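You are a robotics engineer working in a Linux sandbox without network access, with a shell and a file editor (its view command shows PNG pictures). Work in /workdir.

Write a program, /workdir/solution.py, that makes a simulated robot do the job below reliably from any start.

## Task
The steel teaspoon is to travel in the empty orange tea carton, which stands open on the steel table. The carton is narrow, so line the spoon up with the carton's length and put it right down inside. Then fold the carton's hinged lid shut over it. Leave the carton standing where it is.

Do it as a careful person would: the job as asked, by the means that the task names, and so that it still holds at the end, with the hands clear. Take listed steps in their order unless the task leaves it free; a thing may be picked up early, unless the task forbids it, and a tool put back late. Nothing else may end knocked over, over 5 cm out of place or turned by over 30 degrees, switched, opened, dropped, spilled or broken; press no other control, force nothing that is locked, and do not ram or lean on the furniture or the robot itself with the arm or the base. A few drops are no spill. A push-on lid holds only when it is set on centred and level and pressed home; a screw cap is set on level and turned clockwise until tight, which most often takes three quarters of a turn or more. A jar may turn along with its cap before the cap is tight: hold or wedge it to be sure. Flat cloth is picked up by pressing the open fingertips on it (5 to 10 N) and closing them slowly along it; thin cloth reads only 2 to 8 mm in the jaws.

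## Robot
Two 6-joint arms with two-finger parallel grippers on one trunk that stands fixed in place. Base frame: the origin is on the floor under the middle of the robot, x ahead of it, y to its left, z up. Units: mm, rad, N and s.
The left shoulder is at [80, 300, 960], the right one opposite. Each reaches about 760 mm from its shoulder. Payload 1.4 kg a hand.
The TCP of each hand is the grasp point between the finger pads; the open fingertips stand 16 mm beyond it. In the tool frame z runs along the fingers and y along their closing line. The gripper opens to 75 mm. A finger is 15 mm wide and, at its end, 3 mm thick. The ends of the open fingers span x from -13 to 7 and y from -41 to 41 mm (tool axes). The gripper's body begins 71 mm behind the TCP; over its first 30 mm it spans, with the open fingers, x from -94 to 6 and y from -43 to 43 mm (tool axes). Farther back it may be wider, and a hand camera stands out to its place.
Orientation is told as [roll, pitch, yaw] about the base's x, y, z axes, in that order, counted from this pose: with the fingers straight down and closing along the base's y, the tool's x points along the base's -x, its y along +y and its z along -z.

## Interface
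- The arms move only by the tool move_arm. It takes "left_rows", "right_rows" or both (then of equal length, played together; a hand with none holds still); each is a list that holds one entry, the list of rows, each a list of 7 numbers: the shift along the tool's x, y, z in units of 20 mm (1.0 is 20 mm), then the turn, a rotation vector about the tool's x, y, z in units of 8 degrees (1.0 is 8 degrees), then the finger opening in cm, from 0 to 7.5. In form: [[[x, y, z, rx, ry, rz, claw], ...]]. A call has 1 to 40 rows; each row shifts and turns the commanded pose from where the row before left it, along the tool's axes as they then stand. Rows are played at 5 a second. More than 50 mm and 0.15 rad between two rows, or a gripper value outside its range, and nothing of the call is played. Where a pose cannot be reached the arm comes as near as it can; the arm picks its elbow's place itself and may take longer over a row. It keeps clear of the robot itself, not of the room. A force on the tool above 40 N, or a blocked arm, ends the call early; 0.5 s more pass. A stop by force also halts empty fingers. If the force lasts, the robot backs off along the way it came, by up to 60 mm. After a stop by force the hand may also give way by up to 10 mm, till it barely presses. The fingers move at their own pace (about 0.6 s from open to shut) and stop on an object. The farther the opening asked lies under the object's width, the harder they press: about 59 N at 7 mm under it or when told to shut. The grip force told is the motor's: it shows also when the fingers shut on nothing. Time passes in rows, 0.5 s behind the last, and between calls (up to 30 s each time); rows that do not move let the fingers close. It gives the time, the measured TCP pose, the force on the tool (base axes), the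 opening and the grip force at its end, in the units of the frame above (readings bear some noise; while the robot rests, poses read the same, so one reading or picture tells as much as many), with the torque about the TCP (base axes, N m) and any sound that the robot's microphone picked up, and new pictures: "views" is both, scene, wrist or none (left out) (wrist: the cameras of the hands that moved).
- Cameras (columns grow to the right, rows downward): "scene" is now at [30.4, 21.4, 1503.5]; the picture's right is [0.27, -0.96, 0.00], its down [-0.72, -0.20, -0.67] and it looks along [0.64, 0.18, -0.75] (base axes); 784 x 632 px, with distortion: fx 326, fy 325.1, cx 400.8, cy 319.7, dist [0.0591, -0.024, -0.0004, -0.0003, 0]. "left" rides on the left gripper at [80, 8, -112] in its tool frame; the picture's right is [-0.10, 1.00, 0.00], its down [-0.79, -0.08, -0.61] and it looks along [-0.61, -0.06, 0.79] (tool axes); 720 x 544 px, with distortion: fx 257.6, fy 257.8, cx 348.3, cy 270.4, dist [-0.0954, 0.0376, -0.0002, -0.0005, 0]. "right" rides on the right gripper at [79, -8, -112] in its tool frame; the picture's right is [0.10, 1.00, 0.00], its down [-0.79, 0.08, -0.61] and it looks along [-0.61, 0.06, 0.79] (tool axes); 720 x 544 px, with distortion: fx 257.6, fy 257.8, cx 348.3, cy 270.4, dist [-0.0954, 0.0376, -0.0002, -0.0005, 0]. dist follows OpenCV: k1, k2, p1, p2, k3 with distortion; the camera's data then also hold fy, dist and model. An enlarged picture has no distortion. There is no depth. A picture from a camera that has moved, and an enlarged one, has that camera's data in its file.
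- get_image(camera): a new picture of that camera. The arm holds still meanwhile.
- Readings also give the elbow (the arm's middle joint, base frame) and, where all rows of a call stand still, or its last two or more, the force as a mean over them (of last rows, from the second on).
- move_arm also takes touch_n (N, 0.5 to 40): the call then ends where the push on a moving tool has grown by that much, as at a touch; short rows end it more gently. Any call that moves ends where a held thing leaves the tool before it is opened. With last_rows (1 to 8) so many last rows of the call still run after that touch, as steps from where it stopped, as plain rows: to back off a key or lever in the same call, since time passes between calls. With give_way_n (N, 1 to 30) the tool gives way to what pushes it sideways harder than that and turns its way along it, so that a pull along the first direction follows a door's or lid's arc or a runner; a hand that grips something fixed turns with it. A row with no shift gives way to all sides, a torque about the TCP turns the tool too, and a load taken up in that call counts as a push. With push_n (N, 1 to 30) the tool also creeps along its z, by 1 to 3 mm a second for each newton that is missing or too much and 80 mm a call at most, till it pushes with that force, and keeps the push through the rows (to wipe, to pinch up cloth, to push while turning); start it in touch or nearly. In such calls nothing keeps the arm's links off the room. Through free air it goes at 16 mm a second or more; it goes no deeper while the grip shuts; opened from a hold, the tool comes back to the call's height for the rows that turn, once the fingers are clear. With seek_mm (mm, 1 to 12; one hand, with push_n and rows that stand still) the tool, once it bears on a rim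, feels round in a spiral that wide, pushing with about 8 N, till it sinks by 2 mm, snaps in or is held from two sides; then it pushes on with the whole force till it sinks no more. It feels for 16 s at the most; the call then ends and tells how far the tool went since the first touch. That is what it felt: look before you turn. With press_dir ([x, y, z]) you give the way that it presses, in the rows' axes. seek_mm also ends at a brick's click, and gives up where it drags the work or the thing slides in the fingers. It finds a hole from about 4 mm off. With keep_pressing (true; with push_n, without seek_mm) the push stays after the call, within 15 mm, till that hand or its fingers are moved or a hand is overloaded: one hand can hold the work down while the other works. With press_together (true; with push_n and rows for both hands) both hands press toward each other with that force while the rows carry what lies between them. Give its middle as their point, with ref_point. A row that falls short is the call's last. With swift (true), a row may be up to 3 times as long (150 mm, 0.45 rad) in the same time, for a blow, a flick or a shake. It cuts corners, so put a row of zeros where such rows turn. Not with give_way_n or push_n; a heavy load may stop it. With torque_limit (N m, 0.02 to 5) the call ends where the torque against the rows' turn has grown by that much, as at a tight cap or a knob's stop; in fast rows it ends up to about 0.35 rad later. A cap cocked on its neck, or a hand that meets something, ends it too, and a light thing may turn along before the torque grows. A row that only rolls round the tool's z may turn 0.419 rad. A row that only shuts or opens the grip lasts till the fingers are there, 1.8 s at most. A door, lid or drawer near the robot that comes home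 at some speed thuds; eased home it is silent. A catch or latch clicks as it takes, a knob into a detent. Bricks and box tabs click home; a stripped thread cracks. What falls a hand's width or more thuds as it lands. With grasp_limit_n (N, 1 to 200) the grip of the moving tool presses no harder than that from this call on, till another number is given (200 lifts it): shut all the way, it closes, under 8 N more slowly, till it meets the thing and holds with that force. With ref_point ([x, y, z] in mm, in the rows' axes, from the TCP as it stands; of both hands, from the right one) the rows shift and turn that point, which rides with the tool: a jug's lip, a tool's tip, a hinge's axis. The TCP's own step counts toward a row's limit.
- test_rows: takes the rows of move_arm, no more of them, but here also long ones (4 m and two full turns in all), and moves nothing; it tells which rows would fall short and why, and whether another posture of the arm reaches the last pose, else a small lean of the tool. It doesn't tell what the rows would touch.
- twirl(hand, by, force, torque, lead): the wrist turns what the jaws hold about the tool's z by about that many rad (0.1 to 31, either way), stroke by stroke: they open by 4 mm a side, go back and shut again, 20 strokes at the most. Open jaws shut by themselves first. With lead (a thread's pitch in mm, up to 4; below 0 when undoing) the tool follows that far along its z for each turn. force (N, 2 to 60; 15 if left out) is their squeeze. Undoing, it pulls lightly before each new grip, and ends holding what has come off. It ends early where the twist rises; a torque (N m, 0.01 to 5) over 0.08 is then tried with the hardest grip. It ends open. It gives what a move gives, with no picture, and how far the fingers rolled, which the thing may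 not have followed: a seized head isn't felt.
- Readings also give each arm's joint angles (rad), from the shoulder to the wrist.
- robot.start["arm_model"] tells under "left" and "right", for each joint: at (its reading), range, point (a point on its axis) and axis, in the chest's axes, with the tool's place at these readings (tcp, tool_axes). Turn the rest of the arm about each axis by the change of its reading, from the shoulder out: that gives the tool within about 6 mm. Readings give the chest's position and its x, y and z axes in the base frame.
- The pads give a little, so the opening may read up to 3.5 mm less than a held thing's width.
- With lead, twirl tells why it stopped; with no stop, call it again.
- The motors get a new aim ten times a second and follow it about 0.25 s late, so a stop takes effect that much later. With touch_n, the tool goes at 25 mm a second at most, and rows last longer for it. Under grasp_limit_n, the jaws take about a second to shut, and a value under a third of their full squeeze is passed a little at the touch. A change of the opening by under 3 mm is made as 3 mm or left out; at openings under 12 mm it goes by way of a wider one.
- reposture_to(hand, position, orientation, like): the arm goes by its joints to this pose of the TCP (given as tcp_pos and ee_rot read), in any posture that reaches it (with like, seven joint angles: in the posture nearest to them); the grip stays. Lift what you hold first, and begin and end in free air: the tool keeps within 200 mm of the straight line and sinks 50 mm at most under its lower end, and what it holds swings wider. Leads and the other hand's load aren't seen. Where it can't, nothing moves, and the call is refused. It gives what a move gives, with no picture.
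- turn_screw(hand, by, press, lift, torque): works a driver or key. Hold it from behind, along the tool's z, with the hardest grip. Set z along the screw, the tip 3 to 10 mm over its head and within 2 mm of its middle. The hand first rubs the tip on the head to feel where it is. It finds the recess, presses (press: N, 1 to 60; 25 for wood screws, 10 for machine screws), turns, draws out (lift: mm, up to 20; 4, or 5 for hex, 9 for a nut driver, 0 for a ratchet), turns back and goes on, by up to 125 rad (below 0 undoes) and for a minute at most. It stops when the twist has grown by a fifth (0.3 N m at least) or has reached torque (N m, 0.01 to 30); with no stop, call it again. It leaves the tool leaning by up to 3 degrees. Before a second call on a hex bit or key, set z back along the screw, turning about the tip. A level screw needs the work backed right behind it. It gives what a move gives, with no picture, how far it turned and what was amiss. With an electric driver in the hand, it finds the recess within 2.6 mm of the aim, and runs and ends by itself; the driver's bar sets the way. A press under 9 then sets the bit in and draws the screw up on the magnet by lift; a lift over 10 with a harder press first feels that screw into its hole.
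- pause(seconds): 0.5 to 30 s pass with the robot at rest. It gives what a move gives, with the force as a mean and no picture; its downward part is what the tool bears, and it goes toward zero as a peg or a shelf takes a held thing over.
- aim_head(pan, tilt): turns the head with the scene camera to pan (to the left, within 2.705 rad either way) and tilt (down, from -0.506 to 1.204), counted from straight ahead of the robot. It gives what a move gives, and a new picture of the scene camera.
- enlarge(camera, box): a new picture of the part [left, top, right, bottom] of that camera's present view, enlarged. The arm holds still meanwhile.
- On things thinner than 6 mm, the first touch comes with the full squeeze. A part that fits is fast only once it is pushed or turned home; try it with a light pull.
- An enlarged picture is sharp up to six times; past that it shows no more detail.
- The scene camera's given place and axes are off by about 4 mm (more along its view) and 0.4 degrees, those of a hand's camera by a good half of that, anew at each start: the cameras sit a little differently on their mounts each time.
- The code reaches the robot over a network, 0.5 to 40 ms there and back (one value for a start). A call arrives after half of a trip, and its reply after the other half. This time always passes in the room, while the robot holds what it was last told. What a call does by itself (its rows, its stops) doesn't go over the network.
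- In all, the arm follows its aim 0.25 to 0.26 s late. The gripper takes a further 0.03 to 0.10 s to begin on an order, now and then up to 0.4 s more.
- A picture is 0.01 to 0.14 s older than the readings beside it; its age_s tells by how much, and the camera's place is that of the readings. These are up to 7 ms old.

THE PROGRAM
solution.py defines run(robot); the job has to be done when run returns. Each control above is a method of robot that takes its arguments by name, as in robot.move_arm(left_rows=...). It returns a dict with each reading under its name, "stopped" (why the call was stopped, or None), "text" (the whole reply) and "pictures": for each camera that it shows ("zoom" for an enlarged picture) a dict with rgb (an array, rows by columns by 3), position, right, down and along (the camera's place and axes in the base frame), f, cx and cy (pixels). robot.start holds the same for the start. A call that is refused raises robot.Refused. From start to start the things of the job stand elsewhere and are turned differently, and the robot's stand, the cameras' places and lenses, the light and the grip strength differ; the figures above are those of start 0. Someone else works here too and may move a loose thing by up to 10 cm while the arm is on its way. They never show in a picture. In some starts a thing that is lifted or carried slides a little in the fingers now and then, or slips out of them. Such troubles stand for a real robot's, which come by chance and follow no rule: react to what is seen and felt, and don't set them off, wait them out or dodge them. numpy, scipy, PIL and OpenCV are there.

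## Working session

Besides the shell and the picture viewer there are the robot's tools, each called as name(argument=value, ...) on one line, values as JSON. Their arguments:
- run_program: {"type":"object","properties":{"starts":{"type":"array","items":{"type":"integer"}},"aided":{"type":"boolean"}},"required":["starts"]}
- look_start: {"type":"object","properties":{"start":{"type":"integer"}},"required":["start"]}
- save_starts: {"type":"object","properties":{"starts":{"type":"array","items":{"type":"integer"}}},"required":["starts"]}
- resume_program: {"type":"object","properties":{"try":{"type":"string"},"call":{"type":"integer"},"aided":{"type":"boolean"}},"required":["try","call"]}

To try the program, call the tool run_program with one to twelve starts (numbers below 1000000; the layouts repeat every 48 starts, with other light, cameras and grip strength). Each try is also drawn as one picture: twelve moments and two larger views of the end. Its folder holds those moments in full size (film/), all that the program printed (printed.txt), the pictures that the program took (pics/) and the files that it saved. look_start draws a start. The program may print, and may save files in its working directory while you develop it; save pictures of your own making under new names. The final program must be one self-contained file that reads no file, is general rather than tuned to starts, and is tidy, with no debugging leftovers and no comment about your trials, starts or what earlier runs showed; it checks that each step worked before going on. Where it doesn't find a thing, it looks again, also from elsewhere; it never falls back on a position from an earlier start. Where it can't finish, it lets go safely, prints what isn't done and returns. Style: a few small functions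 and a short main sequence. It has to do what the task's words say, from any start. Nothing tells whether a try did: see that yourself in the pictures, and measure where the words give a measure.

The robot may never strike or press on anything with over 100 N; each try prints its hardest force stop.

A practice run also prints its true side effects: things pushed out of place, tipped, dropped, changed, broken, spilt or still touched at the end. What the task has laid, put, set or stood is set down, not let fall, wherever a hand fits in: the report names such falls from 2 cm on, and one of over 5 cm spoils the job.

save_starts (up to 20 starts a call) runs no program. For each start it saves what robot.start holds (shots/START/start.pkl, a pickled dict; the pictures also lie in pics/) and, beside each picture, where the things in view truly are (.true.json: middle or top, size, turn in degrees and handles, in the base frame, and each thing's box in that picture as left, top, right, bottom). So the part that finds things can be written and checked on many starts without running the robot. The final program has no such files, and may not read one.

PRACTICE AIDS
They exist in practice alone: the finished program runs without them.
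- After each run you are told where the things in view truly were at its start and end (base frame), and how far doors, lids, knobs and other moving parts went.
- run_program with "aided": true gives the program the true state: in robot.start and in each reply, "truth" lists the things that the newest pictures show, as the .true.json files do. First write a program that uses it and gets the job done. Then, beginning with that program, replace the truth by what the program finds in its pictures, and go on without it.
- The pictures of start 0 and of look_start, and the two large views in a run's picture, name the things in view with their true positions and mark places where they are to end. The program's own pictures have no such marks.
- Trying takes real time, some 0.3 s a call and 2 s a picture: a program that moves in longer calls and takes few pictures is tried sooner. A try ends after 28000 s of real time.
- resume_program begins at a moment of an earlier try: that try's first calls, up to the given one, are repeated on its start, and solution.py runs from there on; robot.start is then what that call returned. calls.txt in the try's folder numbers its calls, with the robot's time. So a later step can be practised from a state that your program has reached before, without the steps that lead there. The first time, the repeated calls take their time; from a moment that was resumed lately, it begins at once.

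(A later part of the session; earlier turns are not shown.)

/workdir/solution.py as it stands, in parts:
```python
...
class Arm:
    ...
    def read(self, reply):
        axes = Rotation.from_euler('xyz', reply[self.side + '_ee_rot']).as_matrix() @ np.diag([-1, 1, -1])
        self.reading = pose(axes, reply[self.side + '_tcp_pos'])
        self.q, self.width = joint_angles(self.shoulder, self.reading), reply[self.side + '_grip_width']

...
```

View /workdir/view/inside_056.png

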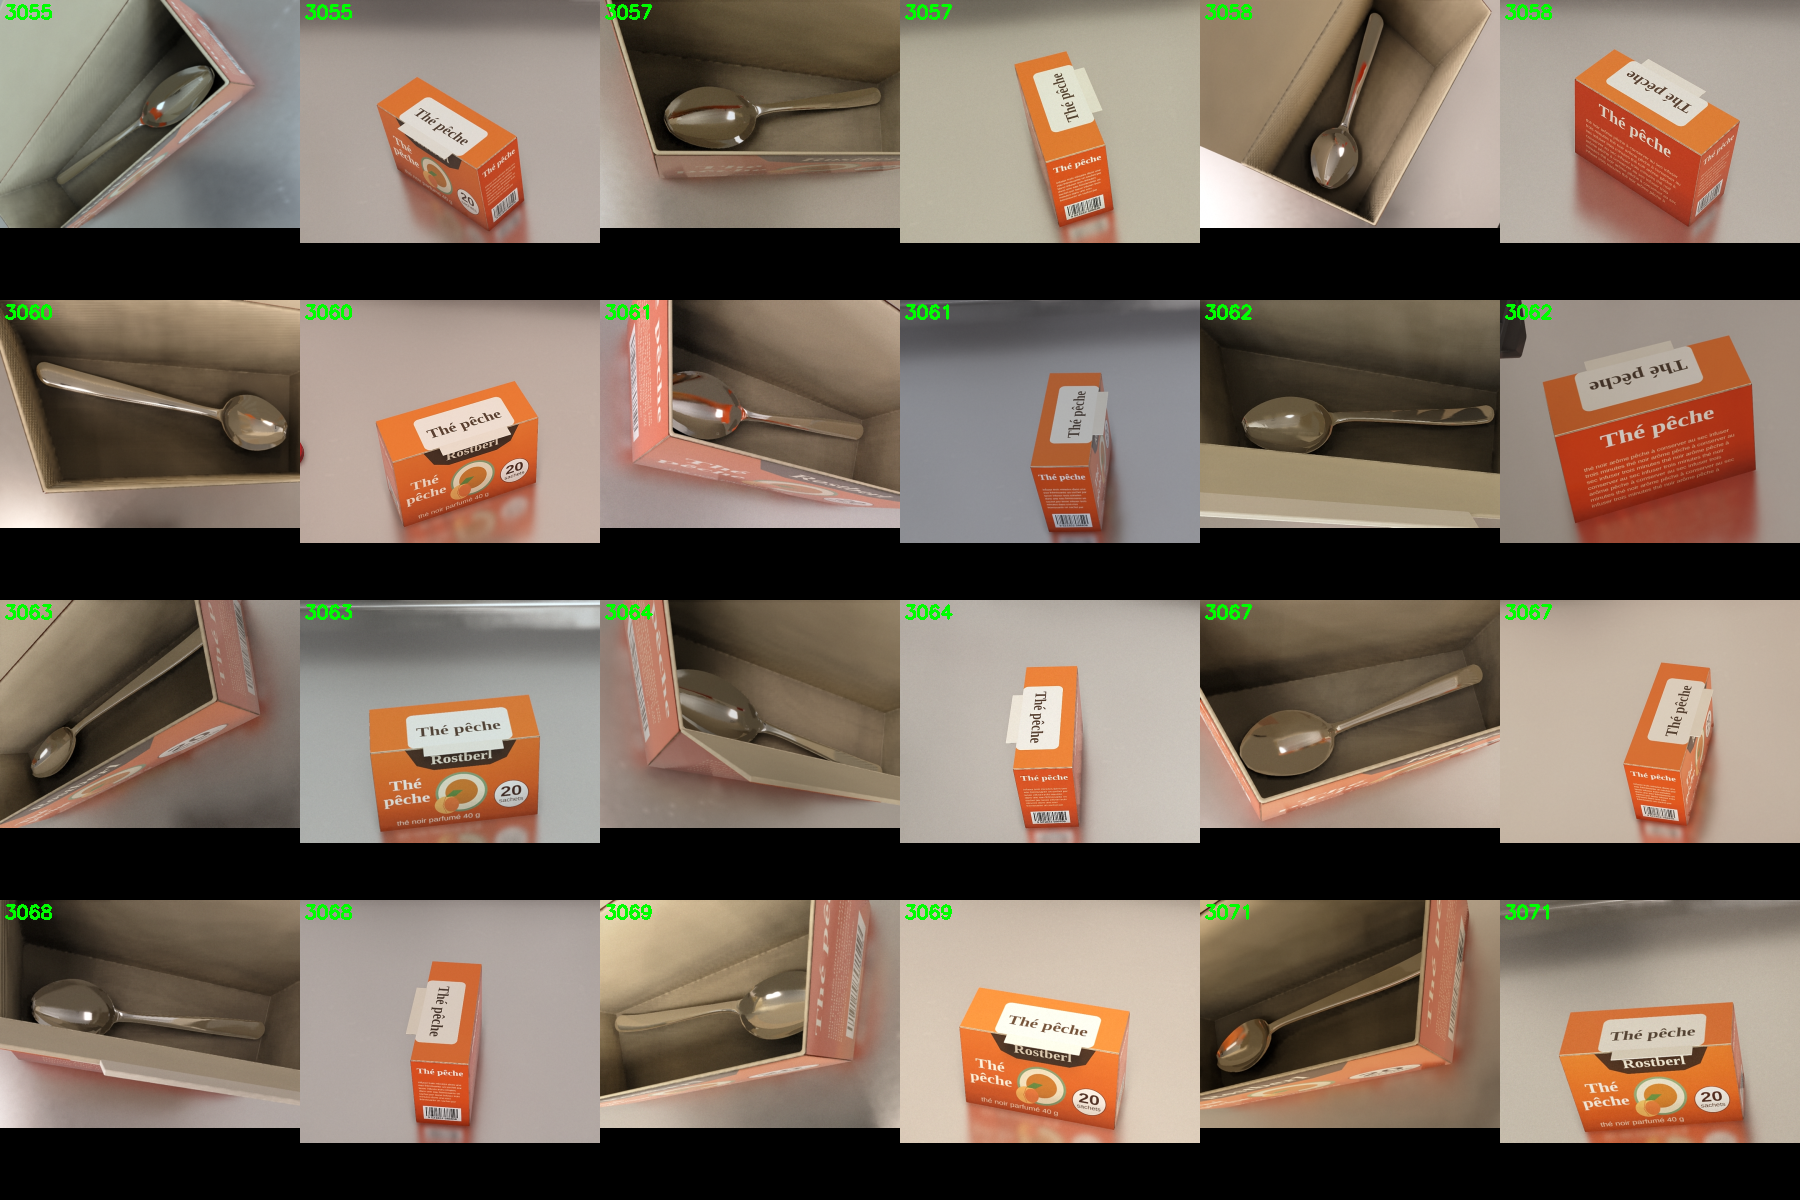

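```bash
cd /workdir; python - <<'EOF'
import glob,os,re
for d in sorted(glob.glob('runs/05[2456]_start*')):
    P=sorted(glob.glob(d+'/pics/*.png'),key=lambda p:int(os.path.basename(p).split('_')[0]))
    s=''.join({'scene':'S','zoom':'z','left':'h','right':'h'}[os.path.basename(p)[:-4].split('_')[1]] for p in P)
    full=[m.start() for m in re.finditer('S{5}z',s)]
    slip='slipped' in open(d+'/printed.txt').read()
    tail=s[full[-1]:] if full else s[-30:]
    if not full or slip or len(tail)>17: print(d[-4:],'full dips',len(full),'slip' if slip else '',tail)
EOF
sed -n 1,60p solution.py | head -12; tail -32 solution.py
```

```text
3032 full dips 1 slip SSSSSzhzhzSzzzSz
3065 full dips 1 slip SSSSSzhzhzSzzzSz
3025 full dips 1 slip SSSSSzhzhzSzzzSz
3028 full dips 1 slip SSSSSzhzhzSzzzSz
3053 full dips 1 slip SSSSSzhzhzSzzzSz
3054 full dips 1 slip SSSSSzhzhzSzzzSzhzSzzzSz
3063 full dips 1 slip SSSSSzhzhzSzzzSz
3064 full dips 1 slip SSSSSzhzhzSzzzSz
3067 full dips 1 slip SSSSSzhzhzSzzzSz
"""Put the teaspoon down inside the open tea carton and fold the carton's lid shut.

Lengths are in mm and angles in degrees. A pose is a 4 x 4 matrix, or a stack of them.
The carton's frame lies in the middle of its bottom, x along its length, the hinge at +y.
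The spoon's frame lies under its middle, x toward the bowl.
"""
from collections import namedtuple
from contextlib import suppress
from itertools import product

import cv2
import numpy as np
        measure_arms(head, arms, room)
    room.stowed = room.stowed or find_spoon(head, arms, room)
    done = room.stowed and room.lid < 1 + room.folds * 1.2
    if not room.stowed:
        move_spoon(head, arms, room)
    elif not done:
        fold_lid(head, arms, room)
    return done


def give_up(head, arms, room, troubles):
    """Put down what is held, park the hands and say what is left undone."""
    for _ in range(3):
        with suppress(*troubles):
            clear_hands(head, arms, room)
            break
    print('Not done:', 'the lid is not shut.' if room.stowed else 'the spoon is not in the carton, nor the lid shut.')


def run(robot):
    head, arms, room = Head(robot), [Arm(robot, 'left'), Arm(robot, 'right')], Room()
    troubles, patience = (Setback, robot.Refused, ValueError, cv2.error), 36
    while patience > 0:
        patience -= 1
        try:
            clear_hands(head, arms, room)
            if next_step(head, arms, room):
                return
        except troubles as trouble:
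            print(f'Setback: {trouble}.')
            patience -= 0 if isinstance(trouble, Slip) else 2
    give_up(head, arms, room, troubles)
```

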